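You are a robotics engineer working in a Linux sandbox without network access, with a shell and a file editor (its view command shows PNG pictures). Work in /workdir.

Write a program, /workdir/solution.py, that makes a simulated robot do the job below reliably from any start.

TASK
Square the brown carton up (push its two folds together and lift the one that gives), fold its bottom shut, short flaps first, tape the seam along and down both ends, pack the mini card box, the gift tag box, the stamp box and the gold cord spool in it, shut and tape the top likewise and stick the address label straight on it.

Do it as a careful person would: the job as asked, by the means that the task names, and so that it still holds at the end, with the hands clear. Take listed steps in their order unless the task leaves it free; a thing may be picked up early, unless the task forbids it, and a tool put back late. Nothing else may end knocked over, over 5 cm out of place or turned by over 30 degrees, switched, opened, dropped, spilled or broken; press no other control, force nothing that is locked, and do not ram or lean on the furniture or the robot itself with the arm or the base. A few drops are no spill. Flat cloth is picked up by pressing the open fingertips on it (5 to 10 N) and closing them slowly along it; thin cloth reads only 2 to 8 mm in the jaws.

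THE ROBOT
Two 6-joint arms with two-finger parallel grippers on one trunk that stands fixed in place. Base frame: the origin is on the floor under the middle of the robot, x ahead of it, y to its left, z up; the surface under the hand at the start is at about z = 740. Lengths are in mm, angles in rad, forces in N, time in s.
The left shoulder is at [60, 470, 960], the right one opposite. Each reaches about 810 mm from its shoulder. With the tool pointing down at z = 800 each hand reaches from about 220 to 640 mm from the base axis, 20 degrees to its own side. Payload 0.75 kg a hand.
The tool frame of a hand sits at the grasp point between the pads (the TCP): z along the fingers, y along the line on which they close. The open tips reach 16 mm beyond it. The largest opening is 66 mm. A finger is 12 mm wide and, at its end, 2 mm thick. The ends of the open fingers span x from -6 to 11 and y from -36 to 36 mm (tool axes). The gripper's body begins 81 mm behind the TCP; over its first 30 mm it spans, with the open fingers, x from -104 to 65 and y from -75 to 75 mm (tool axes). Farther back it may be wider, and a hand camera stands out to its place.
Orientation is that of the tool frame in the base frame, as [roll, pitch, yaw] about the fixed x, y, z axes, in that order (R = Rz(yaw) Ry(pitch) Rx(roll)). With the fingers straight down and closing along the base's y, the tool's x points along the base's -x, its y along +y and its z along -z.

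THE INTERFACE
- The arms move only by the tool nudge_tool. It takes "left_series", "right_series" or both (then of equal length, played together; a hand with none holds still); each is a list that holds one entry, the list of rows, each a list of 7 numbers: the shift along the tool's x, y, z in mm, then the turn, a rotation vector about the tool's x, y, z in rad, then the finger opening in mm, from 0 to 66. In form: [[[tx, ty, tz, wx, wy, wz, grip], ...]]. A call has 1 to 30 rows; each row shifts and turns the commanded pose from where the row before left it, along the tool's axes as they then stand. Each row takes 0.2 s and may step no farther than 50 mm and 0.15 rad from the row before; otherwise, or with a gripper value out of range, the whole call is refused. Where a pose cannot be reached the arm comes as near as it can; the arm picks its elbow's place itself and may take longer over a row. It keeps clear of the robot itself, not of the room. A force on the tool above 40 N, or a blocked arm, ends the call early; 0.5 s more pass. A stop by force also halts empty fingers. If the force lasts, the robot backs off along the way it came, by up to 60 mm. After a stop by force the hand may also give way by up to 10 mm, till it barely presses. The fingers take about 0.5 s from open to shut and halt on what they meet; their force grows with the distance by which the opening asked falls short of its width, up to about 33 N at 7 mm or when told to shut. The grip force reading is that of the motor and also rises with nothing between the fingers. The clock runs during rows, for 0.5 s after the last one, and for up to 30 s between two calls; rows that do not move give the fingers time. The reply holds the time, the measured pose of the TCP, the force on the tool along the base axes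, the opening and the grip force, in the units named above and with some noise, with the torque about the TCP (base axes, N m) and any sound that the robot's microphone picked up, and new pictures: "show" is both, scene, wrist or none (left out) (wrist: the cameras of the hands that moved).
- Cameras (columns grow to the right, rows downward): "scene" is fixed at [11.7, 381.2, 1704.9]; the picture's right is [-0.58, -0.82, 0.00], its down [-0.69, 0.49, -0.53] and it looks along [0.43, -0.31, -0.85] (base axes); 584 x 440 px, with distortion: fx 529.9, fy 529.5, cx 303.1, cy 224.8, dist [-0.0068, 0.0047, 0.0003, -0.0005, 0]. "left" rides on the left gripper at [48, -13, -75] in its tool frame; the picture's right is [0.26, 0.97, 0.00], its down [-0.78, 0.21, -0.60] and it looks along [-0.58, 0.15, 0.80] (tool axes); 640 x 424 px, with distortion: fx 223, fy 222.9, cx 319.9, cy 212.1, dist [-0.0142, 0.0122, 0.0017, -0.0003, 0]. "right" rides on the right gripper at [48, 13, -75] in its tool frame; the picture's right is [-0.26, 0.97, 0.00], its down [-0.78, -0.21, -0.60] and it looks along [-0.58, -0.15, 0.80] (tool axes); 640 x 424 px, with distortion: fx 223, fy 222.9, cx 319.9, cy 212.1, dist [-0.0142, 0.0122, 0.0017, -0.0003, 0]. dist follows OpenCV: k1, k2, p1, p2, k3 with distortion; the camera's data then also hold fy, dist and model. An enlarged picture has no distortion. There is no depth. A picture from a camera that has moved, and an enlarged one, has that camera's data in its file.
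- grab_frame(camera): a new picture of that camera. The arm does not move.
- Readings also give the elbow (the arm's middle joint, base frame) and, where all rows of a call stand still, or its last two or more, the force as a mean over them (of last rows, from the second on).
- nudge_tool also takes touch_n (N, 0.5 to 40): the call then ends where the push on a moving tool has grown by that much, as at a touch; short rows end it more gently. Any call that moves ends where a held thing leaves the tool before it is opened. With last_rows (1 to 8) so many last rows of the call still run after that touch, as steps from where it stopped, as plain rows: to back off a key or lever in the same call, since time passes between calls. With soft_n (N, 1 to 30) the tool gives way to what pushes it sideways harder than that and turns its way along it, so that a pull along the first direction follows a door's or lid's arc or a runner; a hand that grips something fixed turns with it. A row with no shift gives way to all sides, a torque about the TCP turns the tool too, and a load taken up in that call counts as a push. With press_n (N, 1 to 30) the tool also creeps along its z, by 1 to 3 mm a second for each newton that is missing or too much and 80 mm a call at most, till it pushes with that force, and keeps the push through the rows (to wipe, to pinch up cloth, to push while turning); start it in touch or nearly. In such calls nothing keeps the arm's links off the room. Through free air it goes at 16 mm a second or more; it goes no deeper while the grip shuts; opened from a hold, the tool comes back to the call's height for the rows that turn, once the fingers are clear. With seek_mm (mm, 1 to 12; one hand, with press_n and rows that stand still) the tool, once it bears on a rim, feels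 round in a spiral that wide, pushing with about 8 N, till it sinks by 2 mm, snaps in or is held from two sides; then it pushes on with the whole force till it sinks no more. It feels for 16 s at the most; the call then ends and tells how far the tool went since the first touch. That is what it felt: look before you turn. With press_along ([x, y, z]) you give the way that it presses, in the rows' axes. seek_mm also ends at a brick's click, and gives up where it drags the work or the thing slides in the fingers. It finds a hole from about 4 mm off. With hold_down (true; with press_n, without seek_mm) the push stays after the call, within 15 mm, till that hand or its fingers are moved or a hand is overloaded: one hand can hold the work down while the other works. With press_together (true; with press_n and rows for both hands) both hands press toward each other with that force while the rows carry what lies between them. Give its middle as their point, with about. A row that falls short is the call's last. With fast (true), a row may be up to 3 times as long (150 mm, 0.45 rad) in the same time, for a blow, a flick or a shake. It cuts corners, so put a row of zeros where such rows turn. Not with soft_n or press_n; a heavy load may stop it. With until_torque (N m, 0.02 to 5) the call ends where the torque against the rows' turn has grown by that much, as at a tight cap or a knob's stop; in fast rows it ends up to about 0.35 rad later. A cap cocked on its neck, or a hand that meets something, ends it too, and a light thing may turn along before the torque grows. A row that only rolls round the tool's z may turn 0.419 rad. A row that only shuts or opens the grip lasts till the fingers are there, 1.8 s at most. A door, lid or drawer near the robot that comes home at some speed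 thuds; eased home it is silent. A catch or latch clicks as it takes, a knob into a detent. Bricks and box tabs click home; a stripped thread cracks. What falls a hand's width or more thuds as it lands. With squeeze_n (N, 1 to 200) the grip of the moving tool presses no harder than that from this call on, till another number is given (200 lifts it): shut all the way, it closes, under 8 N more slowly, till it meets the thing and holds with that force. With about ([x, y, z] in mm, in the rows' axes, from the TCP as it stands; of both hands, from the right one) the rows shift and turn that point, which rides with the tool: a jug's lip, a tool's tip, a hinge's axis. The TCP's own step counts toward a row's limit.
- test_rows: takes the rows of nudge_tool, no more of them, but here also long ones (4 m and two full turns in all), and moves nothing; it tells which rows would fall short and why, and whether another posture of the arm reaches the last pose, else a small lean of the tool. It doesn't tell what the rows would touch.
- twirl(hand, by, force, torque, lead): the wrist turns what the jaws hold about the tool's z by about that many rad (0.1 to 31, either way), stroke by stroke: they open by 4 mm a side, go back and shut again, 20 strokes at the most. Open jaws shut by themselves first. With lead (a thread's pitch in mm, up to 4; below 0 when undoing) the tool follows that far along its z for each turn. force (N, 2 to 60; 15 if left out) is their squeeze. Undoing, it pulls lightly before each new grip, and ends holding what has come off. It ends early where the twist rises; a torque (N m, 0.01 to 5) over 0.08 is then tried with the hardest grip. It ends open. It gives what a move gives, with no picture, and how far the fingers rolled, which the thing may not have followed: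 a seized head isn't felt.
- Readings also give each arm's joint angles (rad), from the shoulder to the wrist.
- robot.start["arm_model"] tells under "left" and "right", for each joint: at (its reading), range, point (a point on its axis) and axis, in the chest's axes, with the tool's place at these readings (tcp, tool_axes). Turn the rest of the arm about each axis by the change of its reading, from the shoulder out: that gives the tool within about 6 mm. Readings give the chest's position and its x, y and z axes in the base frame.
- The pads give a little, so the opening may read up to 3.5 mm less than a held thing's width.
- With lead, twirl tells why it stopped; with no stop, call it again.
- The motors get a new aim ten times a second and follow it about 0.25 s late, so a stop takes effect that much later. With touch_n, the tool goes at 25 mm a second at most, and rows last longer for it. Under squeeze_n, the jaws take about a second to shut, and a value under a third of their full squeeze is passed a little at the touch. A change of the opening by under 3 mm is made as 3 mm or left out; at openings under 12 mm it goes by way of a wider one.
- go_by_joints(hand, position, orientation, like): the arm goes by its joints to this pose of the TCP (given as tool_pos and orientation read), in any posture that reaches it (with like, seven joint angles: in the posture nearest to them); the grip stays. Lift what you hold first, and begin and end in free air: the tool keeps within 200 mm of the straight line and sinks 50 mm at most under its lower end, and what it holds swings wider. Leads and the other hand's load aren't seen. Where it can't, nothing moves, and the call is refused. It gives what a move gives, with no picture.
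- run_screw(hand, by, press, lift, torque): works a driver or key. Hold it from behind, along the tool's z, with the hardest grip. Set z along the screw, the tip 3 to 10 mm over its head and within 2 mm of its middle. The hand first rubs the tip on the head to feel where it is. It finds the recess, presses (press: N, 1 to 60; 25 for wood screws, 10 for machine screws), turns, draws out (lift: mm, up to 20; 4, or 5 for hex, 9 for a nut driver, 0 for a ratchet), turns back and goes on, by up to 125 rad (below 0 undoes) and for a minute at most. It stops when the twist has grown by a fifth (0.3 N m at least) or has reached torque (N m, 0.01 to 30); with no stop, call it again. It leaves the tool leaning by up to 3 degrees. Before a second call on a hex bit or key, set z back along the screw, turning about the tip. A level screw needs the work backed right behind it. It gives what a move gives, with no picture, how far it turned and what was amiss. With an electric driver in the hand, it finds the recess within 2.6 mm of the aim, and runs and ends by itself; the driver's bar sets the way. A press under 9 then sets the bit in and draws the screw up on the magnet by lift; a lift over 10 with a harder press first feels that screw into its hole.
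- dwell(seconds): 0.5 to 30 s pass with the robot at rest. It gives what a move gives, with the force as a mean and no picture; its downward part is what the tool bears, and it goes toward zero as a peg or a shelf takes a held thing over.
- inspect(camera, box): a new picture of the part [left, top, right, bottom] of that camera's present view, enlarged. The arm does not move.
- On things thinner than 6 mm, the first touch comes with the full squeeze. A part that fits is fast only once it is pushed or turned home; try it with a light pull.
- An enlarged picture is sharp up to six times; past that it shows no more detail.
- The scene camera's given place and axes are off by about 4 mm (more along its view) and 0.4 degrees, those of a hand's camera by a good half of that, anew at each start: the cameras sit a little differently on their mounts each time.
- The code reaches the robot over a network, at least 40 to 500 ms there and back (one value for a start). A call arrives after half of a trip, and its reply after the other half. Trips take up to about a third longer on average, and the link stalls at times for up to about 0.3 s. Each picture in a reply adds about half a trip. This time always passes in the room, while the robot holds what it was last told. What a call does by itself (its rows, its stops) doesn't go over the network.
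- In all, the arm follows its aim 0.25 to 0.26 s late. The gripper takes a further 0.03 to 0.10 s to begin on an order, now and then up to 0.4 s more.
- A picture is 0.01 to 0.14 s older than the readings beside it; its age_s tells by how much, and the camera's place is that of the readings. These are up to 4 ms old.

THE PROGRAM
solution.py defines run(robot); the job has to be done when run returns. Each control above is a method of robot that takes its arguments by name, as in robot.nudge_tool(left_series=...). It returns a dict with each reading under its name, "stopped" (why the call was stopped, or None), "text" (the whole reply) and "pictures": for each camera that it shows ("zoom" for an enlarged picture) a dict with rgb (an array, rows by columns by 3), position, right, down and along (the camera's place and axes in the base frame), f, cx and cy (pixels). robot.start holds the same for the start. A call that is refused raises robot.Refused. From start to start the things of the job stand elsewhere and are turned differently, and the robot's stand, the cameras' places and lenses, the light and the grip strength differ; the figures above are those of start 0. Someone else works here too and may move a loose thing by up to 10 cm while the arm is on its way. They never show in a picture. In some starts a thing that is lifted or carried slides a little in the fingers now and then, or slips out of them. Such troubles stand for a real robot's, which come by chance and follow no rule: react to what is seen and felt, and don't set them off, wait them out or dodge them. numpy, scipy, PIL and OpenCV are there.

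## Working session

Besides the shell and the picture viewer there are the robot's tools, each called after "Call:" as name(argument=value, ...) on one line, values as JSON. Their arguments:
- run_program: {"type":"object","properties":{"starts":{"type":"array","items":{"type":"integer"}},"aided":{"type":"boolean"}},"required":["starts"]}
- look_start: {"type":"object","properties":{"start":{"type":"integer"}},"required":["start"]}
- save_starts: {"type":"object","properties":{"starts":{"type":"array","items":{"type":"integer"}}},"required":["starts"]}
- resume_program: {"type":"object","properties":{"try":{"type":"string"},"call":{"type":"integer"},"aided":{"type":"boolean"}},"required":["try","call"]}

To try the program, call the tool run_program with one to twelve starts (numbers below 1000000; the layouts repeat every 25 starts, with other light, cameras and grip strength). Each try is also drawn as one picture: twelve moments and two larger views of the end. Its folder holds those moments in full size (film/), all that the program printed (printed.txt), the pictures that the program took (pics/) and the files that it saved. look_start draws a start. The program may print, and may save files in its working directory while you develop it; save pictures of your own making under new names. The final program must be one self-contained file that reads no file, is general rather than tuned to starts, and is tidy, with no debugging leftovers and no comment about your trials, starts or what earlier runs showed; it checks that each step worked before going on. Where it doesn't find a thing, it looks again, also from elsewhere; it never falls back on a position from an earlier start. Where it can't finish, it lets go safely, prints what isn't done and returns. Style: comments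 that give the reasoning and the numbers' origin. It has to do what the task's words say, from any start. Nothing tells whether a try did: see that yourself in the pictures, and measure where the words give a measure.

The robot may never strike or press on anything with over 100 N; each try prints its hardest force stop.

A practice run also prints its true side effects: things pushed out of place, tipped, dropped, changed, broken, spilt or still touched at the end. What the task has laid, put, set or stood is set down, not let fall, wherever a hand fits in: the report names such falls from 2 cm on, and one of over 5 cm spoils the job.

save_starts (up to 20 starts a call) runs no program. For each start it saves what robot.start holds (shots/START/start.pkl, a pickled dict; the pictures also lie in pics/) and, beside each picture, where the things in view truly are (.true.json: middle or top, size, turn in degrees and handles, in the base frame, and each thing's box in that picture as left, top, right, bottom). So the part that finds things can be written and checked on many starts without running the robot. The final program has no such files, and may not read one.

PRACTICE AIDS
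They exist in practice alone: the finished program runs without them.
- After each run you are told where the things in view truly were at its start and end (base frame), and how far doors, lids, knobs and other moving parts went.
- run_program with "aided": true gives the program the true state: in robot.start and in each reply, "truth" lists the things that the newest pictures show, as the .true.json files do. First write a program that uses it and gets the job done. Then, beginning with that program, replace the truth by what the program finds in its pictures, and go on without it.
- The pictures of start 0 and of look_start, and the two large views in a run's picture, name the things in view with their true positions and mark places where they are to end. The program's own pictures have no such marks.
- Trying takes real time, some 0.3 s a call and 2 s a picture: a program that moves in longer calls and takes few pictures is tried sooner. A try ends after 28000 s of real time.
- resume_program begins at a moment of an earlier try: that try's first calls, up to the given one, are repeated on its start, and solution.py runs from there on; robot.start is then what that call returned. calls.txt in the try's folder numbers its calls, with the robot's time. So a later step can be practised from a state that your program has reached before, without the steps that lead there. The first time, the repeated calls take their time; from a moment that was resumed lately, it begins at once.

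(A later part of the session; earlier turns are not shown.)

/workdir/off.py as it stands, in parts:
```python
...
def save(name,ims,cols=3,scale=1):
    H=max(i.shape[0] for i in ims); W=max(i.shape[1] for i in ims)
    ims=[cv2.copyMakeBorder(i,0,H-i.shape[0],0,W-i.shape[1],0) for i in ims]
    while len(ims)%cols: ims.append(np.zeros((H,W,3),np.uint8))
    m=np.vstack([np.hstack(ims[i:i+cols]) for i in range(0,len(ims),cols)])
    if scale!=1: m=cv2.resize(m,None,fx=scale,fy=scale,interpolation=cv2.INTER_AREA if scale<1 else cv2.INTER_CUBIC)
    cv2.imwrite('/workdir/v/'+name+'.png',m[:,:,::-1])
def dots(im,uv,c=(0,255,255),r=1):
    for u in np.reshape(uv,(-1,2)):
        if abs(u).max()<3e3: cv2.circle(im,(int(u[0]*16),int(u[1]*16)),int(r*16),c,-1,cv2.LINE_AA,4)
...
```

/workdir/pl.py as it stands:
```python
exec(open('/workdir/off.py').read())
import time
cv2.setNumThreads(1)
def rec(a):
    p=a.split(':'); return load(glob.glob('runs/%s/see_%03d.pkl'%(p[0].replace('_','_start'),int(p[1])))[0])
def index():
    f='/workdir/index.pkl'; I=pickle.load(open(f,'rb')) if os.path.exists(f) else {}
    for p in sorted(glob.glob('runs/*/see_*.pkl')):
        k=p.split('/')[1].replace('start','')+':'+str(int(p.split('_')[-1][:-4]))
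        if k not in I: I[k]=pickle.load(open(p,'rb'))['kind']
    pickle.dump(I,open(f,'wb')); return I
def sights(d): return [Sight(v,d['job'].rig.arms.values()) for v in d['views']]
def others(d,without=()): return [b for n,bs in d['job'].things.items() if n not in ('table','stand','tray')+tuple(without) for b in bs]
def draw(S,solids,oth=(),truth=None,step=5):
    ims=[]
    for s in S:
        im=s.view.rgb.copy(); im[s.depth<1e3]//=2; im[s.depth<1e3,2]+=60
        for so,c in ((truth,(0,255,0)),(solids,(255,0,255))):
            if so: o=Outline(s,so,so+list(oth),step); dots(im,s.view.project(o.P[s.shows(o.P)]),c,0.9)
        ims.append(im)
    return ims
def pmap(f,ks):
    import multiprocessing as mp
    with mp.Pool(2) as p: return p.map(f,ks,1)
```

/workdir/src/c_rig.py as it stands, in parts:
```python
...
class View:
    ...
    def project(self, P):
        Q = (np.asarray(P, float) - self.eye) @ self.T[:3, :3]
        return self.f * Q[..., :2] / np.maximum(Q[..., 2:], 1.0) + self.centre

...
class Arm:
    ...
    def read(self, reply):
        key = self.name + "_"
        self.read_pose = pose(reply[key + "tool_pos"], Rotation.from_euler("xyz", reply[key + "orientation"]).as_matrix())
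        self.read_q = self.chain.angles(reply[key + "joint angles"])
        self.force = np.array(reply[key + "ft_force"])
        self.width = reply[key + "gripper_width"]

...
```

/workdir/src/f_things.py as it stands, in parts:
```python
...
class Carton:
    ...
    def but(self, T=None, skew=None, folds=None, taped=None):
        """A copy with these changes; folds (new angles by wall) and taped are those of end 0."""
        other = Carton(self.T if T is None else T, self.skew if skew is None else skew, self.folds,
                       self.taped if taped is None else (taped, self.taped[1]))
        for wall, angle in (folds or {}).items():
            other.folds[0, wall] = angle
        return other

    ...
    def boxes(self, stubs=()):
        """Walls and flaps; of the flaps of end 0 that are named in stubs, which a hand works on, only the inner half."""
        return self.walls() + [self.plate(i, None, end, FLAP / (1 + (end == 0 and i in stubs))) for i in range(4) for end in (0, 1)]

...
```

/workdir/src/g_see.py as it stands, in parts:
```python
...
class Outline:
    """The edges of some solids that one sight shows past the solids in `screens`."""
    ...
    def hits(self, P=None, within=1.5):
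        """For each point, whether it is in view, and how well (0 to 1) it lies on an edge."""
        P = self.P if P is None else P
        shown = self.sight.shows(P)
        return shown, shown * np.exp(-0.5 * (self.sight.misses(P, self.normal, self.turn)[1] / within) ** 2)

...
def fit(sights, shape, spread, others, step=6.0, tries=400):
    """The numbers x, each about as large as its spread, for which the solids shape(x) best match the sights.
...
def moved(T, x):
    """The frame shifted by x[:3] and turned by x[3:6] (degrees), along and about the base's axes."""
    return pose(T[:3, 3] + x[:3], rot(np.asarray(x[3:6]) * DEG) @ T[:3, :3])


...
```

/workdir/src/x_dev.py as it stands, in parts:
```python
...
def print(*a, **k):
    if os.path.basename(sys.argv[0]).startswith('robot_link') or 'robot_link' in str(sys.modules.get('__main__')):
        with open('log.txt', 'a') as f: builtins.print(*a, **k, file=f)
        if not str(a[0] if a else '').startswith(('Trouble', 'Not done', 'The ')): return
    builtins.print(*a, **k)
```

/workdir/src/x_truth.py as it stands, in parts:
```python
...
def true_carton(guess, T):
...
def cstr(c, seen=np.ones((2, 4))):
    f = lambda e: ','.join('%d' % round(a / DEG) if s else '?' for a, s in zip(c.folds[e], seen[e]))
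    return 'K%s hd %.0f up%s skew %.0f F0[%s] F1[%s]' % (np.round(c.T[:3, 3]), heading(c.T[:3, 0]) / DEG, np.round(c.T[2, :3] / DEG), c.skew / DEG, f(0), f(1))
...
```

Call:
run_program(starts=[28,45,53,58], aided=true)

```text
start 28: the program ran to its end; ended at 196 s after 102 calls; force stops 0; side effects: none; picture: runs/082_start28/film.png
truly, at the start (base frame, mm): brown carton middle [494.0, 77.0, 742.0], turned -98.0 degrees; mini card box middle [605.0, 332.0, 761.0], turned -96.0 degrees; brown carton inside top [449.0, 83.0, 823.0], turned -98.0 degrees; gift tag box middle [515.0, 339.0, 758.0], turned -101.0 degrees; stamp box middle [435.0, 399.0, 759.0], turned -94.0 degrees; gold cord spool middle [421.0, 305.0, 761.0], turned 82.0 degrees; address label middle [456.0, -461.0, 815.0], turned -95.0 degrees; brown carton back bottom flap middle [381.0, -69.0, 751.0], turned to 0.0 degrees (shut 90.0, open 0.0); brown carton left bottom flap middle [411.0, 119.0, 748.0], turned to 0.0 degrees (shut 90.0, open 0.0); goods tray middle [516.0, 344.0, 745.0], turned -98.0 degrees; brown carton right bottom flap middle [380.0, -99.0, 745.0], turned to -0.0 degrees (shut 90.0, open 0.0); brown carton front bottom flap middle [403.0, 90.0, 742.0], turned to 0.0 degrees (shut 90.0, open 0.0); brown carton left wall middle [498.0, 107.0, 748.0], turned to 2.0 degrees (shut 90.0, open 0.0); brown carton back wall middle [471.0, -81.0, 751.0], turned to 178.0 degrees (shut 90.0, open 0.0); brown carton right wall middle [467.0, -111.0, 745.0], turned to 2.0 degrees (shut 90.0, open 0.0); brown carton left top flap middle [584.0, 95.0, 748.0], turned to 0.0 degrees (shut 90.0, open 0.0)
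truly, at the end (base frame, mm): brown carton middle [472.0, 86.0, 742.0], turned -82.0 degrees; mini card box middle [605.0, 332.0, 761.0], turned -96.0 degrees; brown carton inside top [428.0, 80.0, 824.0], turned -82.0 degrees; stamp box middle [435.0, 399.0, 759.0], turned -94.0 degrees; address label middle [456.0, -461.0, 815.0], turned -95.0 degrees; brown carton back bottom flap middle [383.0, 68.0, 905.0], turned to -0.0 degrees (shut 90.0, open 0.0); brown carton right bottom flap middle [402.0, -39.0, 823.0], turned to 1.5 degrees (shut 90.0, open 0.0); brown carton left bottom flap middle [370.0, 182.0, 824.0], turned to 0.4 degrees (shut 90.0, open 0.0); brown carton back wall middle [473.0, 81.0, 905.0], turned to 92.0 degrees (shut 90.0, open 0.0); brown carton left wall middle [457.0, 194.0, 824.0], turned to 88.0 degrees (shut 90.0, open 0.0); brown carton right wall middle [488.0, -27.0, 824.0], turned to 88.0 degrees (shut 90.0, open 0.0); brown carton left top flap middle [543.0, 206.0, 824.0], turned to 0.0 degrees (shut 90.0, open 0.0); brown carton back top flap middle [563.0, 94.0, 905.0], turned to 0.0 degrees (shut 90.0, open 0.0); brown carton right top flap middle [575.0, -15.0, 823.0], turned to -0.0 degrees (shut 90.0, open 0.0); goods tray middle [516.0, 344.0, 745.0], turned -98.0 degrees; red tape gun middle [516.0, -288.0, 769.0], turned 11.0 degrees
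truly, parts that move: brown carton back bottom flap turns from 90 (shut) to 0 (open) degrees: 0 at the start, 0 to 0 on the way, -0 at the end; brown carton left bottom flap turns from 90 (shut) to 0 (open) degrees: 0 at the start, 0 to 0.4 on the way, 0.4 at the end; brown carton right bottom flap turns from 90 (shut) to 0 (open) degrees: -0 at the start, -0.1 to 3.3 on the way, 1.5 at the end; brown carton front bottom flap turns from 90 (shut) to 0 (open) degrees: 0 at the start, -0.8 to 0 on the way, -0 at the end; brown carton left wall turns from 90 (shut) to 0 (open) degrees: 2 at the start, 2 to 135 on the way, 88 at the end; brown carton back wall turns from 90 (shut) to 0 (open) degrees: 178 at the start, 45 to 178 on the way, 92 at the end; brown carton right wall turns from 90 (shut) to 0 (open) degrees: 2 at the start, 2 to 135 on the way, 88 at the end; brown carton left top flap turns from 90 (shut) to 0 (open) degrees: 0 at the start, 0 to 0 on the way, 0 at the end

start 45: the program ran to its end; ended at 156 s after 94 calls; force stops 0; side effects: none; picture: runs/082_start45/film.png
truly, at the start (base frame, mm): brown carton middle [432.0, 30.0, 742.0], turned -90.0 degrees; mini card box middle [505.0, 285.0, 761.0], turned -86.0 degrees; brown carton inside top [387.0, 30.0, 823.0], turned -90.0 degrees; gift tag box middle [416.0, 277.0, 758.0], turned -91.0 degrees; stamp box middle [326.0, 322.0, 759.0], turned -84.0 degrees; gold cord spool middle [329.0, 227.0, 761.0], turned 92.0 degrees; address label middle [346.0, -517.0, 815.0], turned -98.0 degrees; brown carton back bottom flap middle [340.0, -129.0, 751.0], turned to 0.0 degrees (shut 90.0, open 0.0); brown carton front bottom flap middle [341.0, 30.0, 742.0],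 turned to 0.0 degrees (shut 90.0, open 0.0); brown carton left bottom flap middle [345.0, 60.0, 748.0], turned to 0.0 degrees (shut 90.0, open 0.0); brown carton back wall middle [431.0, -130.0, 751.0], turned to 178.0 degrees (shut 90.0, open 0.0); goods tray middle [415.0, 282.0, 745.0], turned -88.0 degrees; brown carton left wall middle [432.0, 60.0, 748.0], turned to 2.0 degrees (shut 90.0, open 0.0); brown carton back top flap middle [522.0, -131.0, 751.0], turned to 0.0 degrees (shut 90.0, open 0.0); brown carton left top flap middle [520.0, 59.0, 748.0], turned to 0.0 degrees (shut 90.0, open 0.0); brown carton front top flap middle [523.0, 29.0, 742.0], turned to 0.0 degrees (shut 90.0, open 0.0)
truly, at the end (base frame, mm): brown carton middle [507.0, 40.0, 742.0], turned -98.0 degrees; mini card box middle [505.0, 285.0, 761.0], turned -86.0 degrees; brown carton inside top [463.0, 46.0, 824.0], turned -98.0 degrees; gift tag box middle [416.0, 277.0, 758.0], turned -91.0 degrees; stamp box middle [326.0, 322.0, 759.0], turned -84.0 degrees; gold cord spool middle [329.0, 227.0, 761.0], turned 92.0 degrees; address label middle [346.0, -517.0, 815.0], turned -98.0 degrees; brown carton back bottom flap middle [416.0, 47.0, 906.0], turned to -0.6 degrees (shut 90.0, open 0.0); brown carton right bottom flap middle [405.0, -61.0, 823.0], turned to 1.5 degrees (shut 90.0, open 0.0); brown carton left bottom flap middle [436.0, 160.0, 824.0], turned to 0.3 degrees (shut 90.0, open 0.0); brown carton back wall middle [507.0, 34.0, 905.0], turned to 92.2 degrees (shut 90.0, open 0.0); brown carton right wall middle [491.0, -74.0, 824.0], turned to 87.8 degrees (shut 90.0, open 0.0); brown carton left wall middle [523.0, 148.0, 824.0], turned to 87.8 degrees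 (shut 90.0, open 0.0); brown carton back top flap middle [597.0, 21.0, 905.0], turned to 0.0 degrees (shut 90.0, open 0.0); brown carton right top flap middle [578.0, -86.0, 823.0], turned to -0.0 degrees (shut 90.0, open 0.0); goods tray middle [415.0, 282.0, 745.0], turned -88.0 degrees
truly, parts that move: brown carton back bottom flap turns from 90 (shut) to 0 (open) degrees: 0 at the start, -0.6 to 0.5 on the way, -0.6 at the end; brown carton front bottom flap turns from 90 (shut) to 0 (open) degrees: 0 at the start, -1.9 to 0 on the way, -0 at the end; brown carton left bottom flap turns from 90 (shut) to 0 (open) degrees: 0 at the start, 0 to 0.3 on the way, 0.3 at the end; brown carton back wall turns from 90 (shut) to 0 (open) degrees: 178 at the start, 45 to 178 on the way, 92.2 at the end; brown carton left wall turns from 90 (shut) to 0 (open) degrees: 2 at the start, 2 to 135 on the way, 87.8 at the end; brown carton back top flap turns from 90 (shut) to 0 (open) degrees: 0 at the start, 0 to 0 on the way, 0 at the end; brown carton left top flap turns from 90 (shut) to 0 (open) degrees: 0 at the start, 0 to 0 on the way, 0 at the end; brown carton front top flap turns from 90 (shut) to 0 (open) degrees: 0 at the start, 0 to 0.8 on the way, 0.8 at the end

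start 53: the program ran to its end; ended at 177 s after 84 calls; force stops 0; side effects: none; picture: runs/082_start53/film.png
truly, at the start (base frame, mm): brown carton middle [494.0, 77.0, 742.0], turned -98.0 degrees; mini card box middle [605.0, 332.0, 761.0], turned -96.0 degrees; brown carton inside top [449.0, 83.0, 823.0], turned -98.0 degrees; gift tag box middle [515.0, 339.0, 758.0], turned -101.0 degrees; stamp box middle [435.0, 399.0, 759.0], turned -94.0 degrees; gold cord spool middle [421.0, 305.0, 761.0], turned 82.0 degrees; address label middle [456.0, -461.0, 815.0], turned -95.0 degrees; brown carton back bottom flap middle [381.0, -69.0, 751.0], turned to 0.0 degrees (shut 90.0, open 0.0); brown carton right bottom flap middle [380.0, -99.0, 745.0], turned to -0.0 degrees (shut 90.0, open 0.0); brown carton back wall middle [471.0, -81.0, 751.0], turned to 178.0 degrees (shut 90.0, open 0.0); brown carton front bottom flap middle [403.0, 90.0, 742.0], turned to 0.0 degrees (shut 90.0, open 0.0); brown carton right wall middle [467.0, -111.0, 745.0], turned to 2.0 degrees (shut 90.0, open 0.0); brown carton left bottom flap middle [411.0, 119.0, 748.0], turned to 0.0 degrees (shut 90.0, open 0.0); brown carton left wall middle [498.0, 107.0, 748.0], turned to 2.0 degrees (shut 90.0, open 0.0); brown carton back top flap middle [562.0, -94.0, 751.0], turned to 0.0 degrees (shut 90.0, open 0.0); brown carton front top flap middle [584.0, 64.0, 742.0], turned to 0.0 degrees (shut 90.0, open 0.0)
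truly, at the end (base frame, mm): brown carton middle [495.0, 81.0, 742.0], turned -98.0 degrees; mini card box middle [605.0, 332.0, 761.0], turned -96.0 degrees; brown carton inside top [451.0, 86.0, 824.0], turned -98.0 degrees; gift tag box middle [515.0, 339.0, 758.0], turned -101.0 degrees; stamp box middle [435.0, 399.0, 759.0], turned -94.0 degrees; address label middle [456.0, -461.0, 815.0], turned -95.0 degrees; brown carton back bottom flap middle [404.0, 90.0, 906.0], turned to -0.1 degrees (shut 90.0, open 0.0); brown carton right bottom flap middle [394.0, -19.0, 823.0], turned to 1.5 degrees (shut 90.0, open 0.0); brown carton left bottom flap middle [423.0, 202.0, 824.0], turned to 0.0 degrees (shut 90.0, open 0.0); brown carton back wall middle [495.0, 78.0, 905.0], turned to 91.0 degrees (shut 90.0, open 0.0); brown carton right wall middle [481.0, -31.0, 824.0], turned to 89.0 degrees (shut 90.0, open 0.0); brown carton left wall middle [510.0, 190.0, 824.0], turned to 89.0 degrees (shut 90.0, open 0.0); brown carton back top flap middle [586.0, 66.0, 905.0], turned to 0.0 degrees (shut 90.0, open 0.0); brown carton right top flap middle [567.0, -43.0, 823.0], turned to -0.0 degrees (shut 90.0, open 0.0); brown carton left top flap middle [596.0, 179.0, 824.0], turned to 0.0 degrees (shut 90.0, open 0.0); goods tray middle [516.0, 344.0, 745.0], turned -98.0 degrees
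truly, parts that move: brown carton back bottom flap turns from 90 (shut) to 0 (open) degrees: 0 at the start, -0.1 to 0 on the way, -0.1 at the end; brown carton right bottom flap turns from 90 (shut) to 0 (open) degrees: -0 at the start, -0 to 4.8 on the way, 1.5 at the end; brown carton back wall turns from 90 (shut) to 0 (open) degrees: 178 at the start, 45 to 178 on the way, 91 at the end; brown carton front bottom flap turns from 90 (shut) to 0 (open) degrees: 0 at the start, -1.9 to 0 on the way, -0 at the end; brown carton right wall turns from 90 (shut) to 0 (open) degrees: 2 at the start, 2 to 135 on the way, 89 at the end; brown carton left bottom flap turns from 90 (shut) to 0 (open) degrees: 0 at the start, 0 to 0 on the way, 0 at the end; brown carton left wall turns from 90 (shut) to 0 (open) degrees: 2 at the start, 2 to 135 on the way, 89 at the end; brown carton back top flap turns from 90 (shut) to 0 (open) degrees: 0 at the start, 0 to 0 on the way, 0 at the end

start 58: the program ran to its end; ended at 307 s after 169 calls; force stops 0; side effects: none; picture: runs/082_start58/film.png
truly, at the start (base frame, mm): brown carton middle [434.0, 131.0, 742.0], turned -108.0 degrees; mini card box middle [516.0, 368.0, 761.0], turned -96.0 degrees; brown carton inside top [392.0, 145.0, 823.0], turned -108.0 degrees; gift tag box middle [426.0, 376.0, 758.0], turned -101.0 degrees; stamp box middle [346.0, 437.0, 759.0], turned -94.0 degrees; gold cord spool middle [333.0, 343.0, 761.0], turned 82.0 degrees; address label middle [335.0, -395.0, 815.0], turned -92.0 degrees; brown carton back wall middle [385.0, -21.0, 751.0], turned to 178.0 degrees (shut 90.0, open 0.0); brown carton back bottom flap middle [299.0, 7.0, 751.0], turned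 to 0.0 degrees (shut 90.0, open 0.0); brown carton right bottom flap middle [293.0, -23.0, 745.0], turned to -0.0 degrees (shut 90.0, open 0.0); brown carton back top flap middle [472.0, -49.0, 751.0], turned to 0.0 degrees (shut 90.0, open 0.0); brown carton front bottom flap middle [347.0, 159.0, 742.0], turned to 0.0 degrees (shut 90.0, open 0.0); brown carton left wall middle [443.0, 160.0, 748.0], turned to 2.0 degrees (shut 90.0, open 0.0); brown carton left bottom flap middle [360.0, 186.0, 748.0], turned to 0.0 degrees (shut 90.0, open 0.0); brown carton front top flap middle [521.0, 103.0, 742.0], turned to 0.0 degrees (shut 90.0, open 0.0); brown carton left top flap middle [527.0, 133.0, 748.0], turned to 0.0 degrees (shut 90.0, open 0.0)
truly, at the end (base frame, mm): brown carton middle [499.0, 134.0, 742.0], turned -97.0 degrees; mini card box middle [516.0, 368.0, 761.0], turned -96.0 degrees; brown carton inside top [455.0, 140.0, 824.0], turned -97.0 degrees; gift tag box middle [426.0, 376.0, 758.0], turned -101.0 degrees; stamp box middle [346.0, 437.0, 759.0], turned -94.0 degrees; gold cord spool middle [333.0, 343.0, 761.0], turned 82.0 degrees; address label middle [335.0, -395.0, 815.0], turned -92.0 degrees; brown carton back bottom flap middle [408.0, 141.0, 906.0], turned to -0.5 degrees (shut 90.0, open 0.0); brown carton left bottom flap middle [426.0, 253.0, 824.0], turned to 0.4 degrees (shut 90.0, open 0.0); brown carton right bottom flap middle [398.0, 33.0, 823.0], turned to 1.5 degrees (shut 90.0, open 0.0); brown carton back wall middle [498.0, 129.0, 905.0], turned to 92.0 degrees (shut 90.0, open 0.0); brown carton right wall middle [484.0, 21.0, 824.0], turned to 88.0 degrees (shut 90.0, open 0.0); brown carton left wall middle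 [513.0, 243.0, 824.0], turned to 88.0 degrees (shut 90.0, open 0.0); brown carton back top flap middle [589.0, 118.0, 905.0], turned to 0.0 degrees (shut 90.0, open 0.0); brown carton right top flap middle [571.0, 10.0, 823.0], turned to -0.0 degrees (shut 90.0, open 0.0); brown carton left top flap middle [599.0, 232.0, 824.0], turned to 0.0 degrees (shut 90.0, open 0.0)
truly, parts that move: brown carton back wall turns from 90 (shut) to 0 (open) degrees: 178 at the start, 45 to 178 on the way, 92 at the end; brown carton back bottom flap turns from 90 (shut) to 0 (open) degrees: 0 at the start, -0.5 to 0.5 on the way, -0.5 at the end; brown carton right bottom flap turns from 90 (shut) to 0 (open) degrees: -0 at the start, -0.1 to 4.7 on the way, 1.5 at the end; brown carton back top flap turns from 90 (shut) to 0 (open) degrees: 0 at the start, 0 to 0 on the way, 0 at the end; brown carton front bottom flap turns from 90 (shut) to 0 (open) degrees: 0 at the start, -1.8 to 0 on the way, -0 at the end; brown carton left wall turns from 90 (shut) to 0 (open) degrees: 2 at the start, 2 to 135 on the way, 88 at the end; brown carton left bottom flap turns from 90 (shut) to 0 (open) degrees: 0 at the start, 0 to 0.4 on the way, 0.4 at the end; brown carton front top flap turns from 90 (shut) to 0 (open) degrees: 0 at the start, 0 to 0.8 on the way, 0.8 at the end
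Trouble: the cameras do not find the label feeder.
```

```bash
cd /workdir; for d in runs/082*; do echo "## $d"; grep -v 'pick look\|slide' $d/log.txt | cut -c1-170 | sed 's/  */ /g'; done
```

```text
## runs/082_start28
== 0 survey 
 cal [135 135 139 137 134 133 130 139 126 136 139 132 136 132] 0.07
 single left 0.55 [-0.2 1.2 9.8 0.3 -2.1 -0. ]
 single right 0.75 [ 1.6 -1.1 10.2 -0.8 -1.6 -1. ]
 single scene 0.74 [-0.3 -1.8 8.5 -0.1 0.9 0.6]
 single left 0.53 [-1.8 -0.1 4.9 0. 0.3 -0.6]
 single right 0.58 [-0.2 0. 6.5 -0.1 -0.8 -0.7]
 single scene 0.69 [-0.8 -4.1 10.2 -0.3 -0. -0.3]
 single left 0.36 [ 0.9 1.3 8.3 0.1 -0.2 -0.6]
 single right 0.52 [-0.3 1.6 6.9 -0.1 -0.1 -0.3]
 single scene 0.59 [-0.6 -3.8 9.8 -0.4 0. -0.3]
located [48] tray [525 348] 80
located [52] tape [677 -303] 10 label [405 -441] -5 e[5 15 3]
located [56] mini [622 336] 83 e[17 4 0] gift [528 347] 79 e[13 8 2] stamp [450 424] 86 e[15 25 1] gold [431 312] 80 e[10 7 2]
 fit 274.07 0.47
 seek 0.55
 seek 0.59
carton [64] K[496 3 763] hd -99 up[-2 57 -1] skew 2 F0[1,2,2,-2] err 28 TRUE K[482 -2 746] hd -98 up[0 57 0] skew 2 F0[0,0,0,0] F1[0,0,?,?]
 fit 303.36 0.50
carton [69] K[495 3 763] hd -99 up[-1 57 -1] skew 2 F0[1,1,2,-2] err 27 TRUE K[482 -2 747] hd -98 up[0 57 0] skew 2 F0[0,0,0,0] F1[0,?,?,?]
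== 69 square_up 
 room [508. 82.] -98.70 2.26 -> [485. 90.] -82.00 0.98 1.69
 unmoved carton 0.37 [-12. -2. -2.] 0.74
 fit 290.48 0.49
carton [81] K[494 11 754] hd -82 up[-1 57 -1] skew 3 F0[0,0,0,0] err 20 TRUE K[481 6 746] hd -81 up[0 57 0] skew 2 F0[0,0,0,0] F1[?,?,0,?]
 square 0.89 z[ 0.7 0.1 -0.71] y[0.7 0.1 0.71] (-105,0,-10,1)
 unmoved carton 0.60 [-3. -6. 0.] 1.87
 floor [3.1 0.14] [-0.56 -2.98]
 down [ 21.91 -123.88 3.69]
 under [ 268.7 -100.58 0.18] [-10. -12.1 6.7]
 fit 312.62 0.51
carton [102] K[483 92 835] hd -83 up[-2 57 -2] skew 89 F0[3,-1,2,-6] err 26 TRUE K[473 84 824] hd -82 up[0 57 0] skew 88 F0[2,0,0,?] F1[0,0,0,?]
== 102 stand_up 
## runs/082_start45
== 0 survey 
 cal [123 105 136 131 106 136 119 136 122 106 131 119 123 87] 0.05
 single left 0.82 [-0.5 1.1 6.9 0.6 0.7 -0.7]
 single right 0.86 [ 0.4 0.3 6.1 -0.3 0.6 -0.1]
 single scene 0.75 [ 2.7 -4.1 -4.7 -0.4 -1.3 0.6]
 single left 0.75 [-0.9 1.1 3.9 0.2 -0.5 -0.1]
 single right 0.75 [-0.8 1.2 2.4 -0.3 -0.7 -0.5]
 single scene 0.65 [-0.6 3.2 3.7 0.1 -0.3 -0.4]
 single left 0.71 [-0.9 2.5 3.9 0.2 0. -0.5]
 single right 0.74 [-0.5 1.3 3.2 -0.3 0.4 -0.5]
 single scene 0.75 [ 0.7 1.4 1.6 -0.3 -0.4 -0.3]
located [48] tray [420 276] 92 e[5 -6 -5]
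located [52] tape [540 -385] -14 e[-1 1 0] label [288 -510] -8 e[-1 -1 0]
located [56] mini [505 284] 94 e[0 -1 -1] gift [415 275] 89 e[-1 -2 -1] stamp [324 320] 96 e[-2 -2 -1] gold [328 224] 92 e[-1 -3 0]
 fit 512.94 0.75
carton [61] K[429 -50 747] hd -90 up[0 57 0] skew 2 F0[0,0,0,0] err 3
== 61 square_up 
 room [430. 30.] -90.30 13.21 -> [500. 38.] -98.00 1.62 2.35
 unmoved carton 0.71 [-0. -1. 0.] 0.19
 fit 515.27 0.76
carton [73] K[493 -40 748] hd -97 up[0 57 0] skew 3 F0[0,0,0,0] err 3
 square 0.74 z[ 0.7 -0.09 -0.71] y[ 0.7 -0.09 0.71] (-105,7,-10,1)
 unmoved carton 0.85 [-0. 0. -0.] 0.20
 floor [0.23 1.83] [-3.7 -1.61]
 down [ 23.33 -123.04 2.41]
 under [ 265.31 -103.45 -0.22] [ -7.8 -10.7 5.1]
 fit 499.24 0.79
carton [94] K[505 38 825] hd -98 up[0 57 0] skew 88 F0[2,-2,1,0] err 4
== 94 stand_up 
## runs/082_start53
== 0 survey 
 cal [110 124 136 116 125 138 137 136 129 136 135 135 122 124] 0.07
 single left 0.61 [ 1.2 0.6 7.8 0.7 -1.5 -0.2]
 single right 0.72 [ 0.6 0.7 3. -0. -2.2 -1. ]
 single scene 0.68 [0.3 3.4 2.2 0.2 0.9 0.8]
 single left 0.55 [-0.4 0.7 6.2 0.4 -0.3 -0.2]
 single right 0.55 [-2.1 0.6 3.7 0. 0.1 -0.5]
 single scene 0.63 [-0.8 -4.6 10.6 -0.4 0. -0.2]
 single left 0.41 [ 2. 1.4 7.9 0. -0.1 -0.4]
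 single right 0.43 [-0.9 2.3 4.6 -0.3 -0.1 0.1]
 single scene 0.57 [-0.6 -4.3 10. -0.5 0.2 -0.2]
located [48] tray [521 341] 82
located [52] tape [664 -311] 10 e[2 0 -1] label [404 -457] -5 e[5 -1 -1]
located [56] mini [608 326] 84 e[3 -6 -1] gift [519 335] 79 e[4 -4 -1] stamp [438 393] 86 e[3 -6 -1] gold [425 299] 82 e[4 -6 0]
 fit 338.13 0.51
carton [61] K[484 -4 747] hd -98 up[0 57 0] skew 2 F0[0,0,0,0] err 3
== 61 square_up 
 room [495. 75.] -97.97 0.79 -> [495. 75.] -97.97 0.79 1.40
 square 0.61 z[ 0.7 -0.1 -0.71] y[-0.7 0.1 -0.71] (-105,0,-10,1)
 unmoved carton 0.71 [-1. 1. -1.] 0.45
 floor [3.58 3.28] [-3.7 -0.83]
 down [ 22.64 -122.66 3.21]
 under [ 265.4 -101.59 0.55] [ -9. -12.2 8.9]
 fit 356.81 0.55
carton [84] K[496 77 824] hd -98 up[0 57 0] skew 89 F0[1,0,1,0] err 4
== 84 stand_up 
## runs/082_start58
== 0 survey 
 cal [152 152 19 152 150 142 139 135 142 141 130 142 128 143] 0.08
 single left 0.25 [-0. 1.7 5.1 -0.1 -0.4 -0.1]
 single right 0.76 [-0.7 -2. 7.2 -1.1 -1.4 -1.4]
 single scene 0.71 [ 19.7 30.6 -14.5 0.5 0.2 1.8]
 single left 0.40 [-1.4 1.1 4.6 -0. -0.5 -0. ]
 single right 0.78 [-1.2 -0.9 2.4 -0.1 -0.9 -0.1]
 single scene 0.47 [ 3.7 16.1 -3.2 1.3 1.2 1.7]
 single left 0.35 [-0.2 1.8 5.9 0.1 -0.2 -0.3]
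 single right 0.69 [ 0.4 -0.1 2.3 -0.2 0. -0.4]
 single scene 0.42 [ 0.1 0.9 -6.1 0. 0.8 -0.4]
located [56] tray [460 331] -7
Trouble: the cameras do not find the label feeder.
== 73 survey 
 cal [157 156 5 157 155 144 135 140 133 141 130 144 141 150] 0.08
 single left 0.24 [-0.8 1.5 5.6 0.2 -0.3 -0.1]
 single right 0.76 [ 1.9 -1.2 3.3 0.3 0.2 -0.1]
 single scene 0.78 [ 0.8 -2.8 0.1 -0.5 -0.4 0.4]
 single left 0.39 [-1.6 0.4 4.2 -0. -0.3 0.1]
 single right 0.77 [-1.3 -1.1 3.1 -0.2 -0.6 0. ]
 single scene 0.78 [-3.6 3.4 5.7 0.2 -0.5 -0.1]
 single left 0.35 [ 0. 1.6 5.3 0.1 -0.3 0. ]
 single right 0.67 [-0.3 0.9 3. -0.6 -0.3 -0.2]
 single scene 0.74 [-1.1 0.2 3.5 -0.3 -0.4 0.5]
located [121] tray [433 380] 82
located [125] tape [553 -299] -9 e[-1 0 0] label [276 -391] -2 e[-2 2 2]
located [129] mini [517 367] 83 e[1 -1 -1] gift [426 376] 79 e[0 0 -1] stamp [345 436] 85 e[-1 -1 -1] gold [331 341] 82 e[-2 -2 0]
 fit 523.79 0.67
carton [134] K[407 55 748] hd -108 up[0 57 0] skew 2 F0[0,0,0,0] err 5
== 134 square_up 
 room [432. 131.] -108.14 6.78 -> [500. 131.] -98.00 1.41 2.13
 unmoved carton 0.41 [ 0. -0. 1.] 0.30
 fit 487.53 0.66
carton [146] K[485 54 748] hd -98 up[0 57 0] skew 2 F0[0,0,0,0] err 5
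 square 0.71 z[ 0.7 -0.09 -0.71] y[-0.7 0.09 -0.71] (-105,0,-10,1)
 unmoved carton 0.75 [-1. -1. 2.] 0.35
 floor [1.21 3.67] [-1.19 -1.72]
 down [ 23.24 -123.49 3.07]
 under [ 264.86 -101.12 -0.41] [ -6.2 -13. 7.4]
 fit 548.62 0.70
carton [169] K[494 132 825] hd -98 up[0 57 0] skew 88 F0[1,-2,1,1] err 6
== 169 stand_up 
```

```bash
cd /workdir; cat > q1.py <<'E'
exec(open('/workdir/pl.py').read())
ims=[]
for a in sys.argv[1:]:
    d=rec(a); S=sights(d); c=d['job'].carton; t=true_carton(c,d['truth'])[0]; print(cstr(c),cstr(t))
    for s in S:
        if len(a.split(':'))>2 and s.view.name[0] not in a.split(':')[2]: continue
        sh=lambda x:c.but(T=moved(c.T,x)).boxes()
        x,_,share=fit([s],sh,[8,8,5,1,1,2],[]); print(s.view.name,x,share)
        im=s.view.rgb.copy(); o=Outline(s,sh(x),sh(x),8); shown,hit=o.hits()
        dots(im,s.view.project(o.P[shown&(hit>.5)]),(0,255,0),.9); dots(im,s.view.project(o.P[shown&(hit<=.5)]),(255,0,0),.9); ims.append(im)
save('a',ims,2,1.2)
E
ls runs/082_start53/see* | head -4; python3 q1.py 082_53:44:lr 082_58:44:ls
```

```text
runs/082_start53/see_034.pkl
runs/082_start53/see_039.pkl
runs/082_start53/see_044.pkl
runs/082_start53/see_048.pkl
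K[482.  -9. 746.] hd -99 up[ 0. 57.  0.] skew 2 F0[0,0,0,0] F1[0,0,0,0] K[482.  -2. 746.] hd -98 up[ 0. 57.  0.] skew 2 F0[0,0,0,0] F1[0,0,0,0]
left [ 1.95  1.4   7.89  0.05 -0.11 -0.37] 0.41239835228669586
right [-0.87  2.33  4.62 -0.27 -0.05  0.08] 0.42535569965539316
K[407.  55. 746.] hd -108 up[ 0. 57.  0.] skew 2 F0[0,0,0,0] F1[0,0,0,0] K[410.  55. 746.] hd -108 up[ 0. 57.  0.] skew 2 F0[0,0,0,0] F1[0,0,0,0]
left [-0.25  1.77  5.92  0.15 -0.17 -0.27] 0.3477515840659294
scene [ 0.06  0.88 -6.1   0.05  0.76 -0.37] 0.4180441345717632
```

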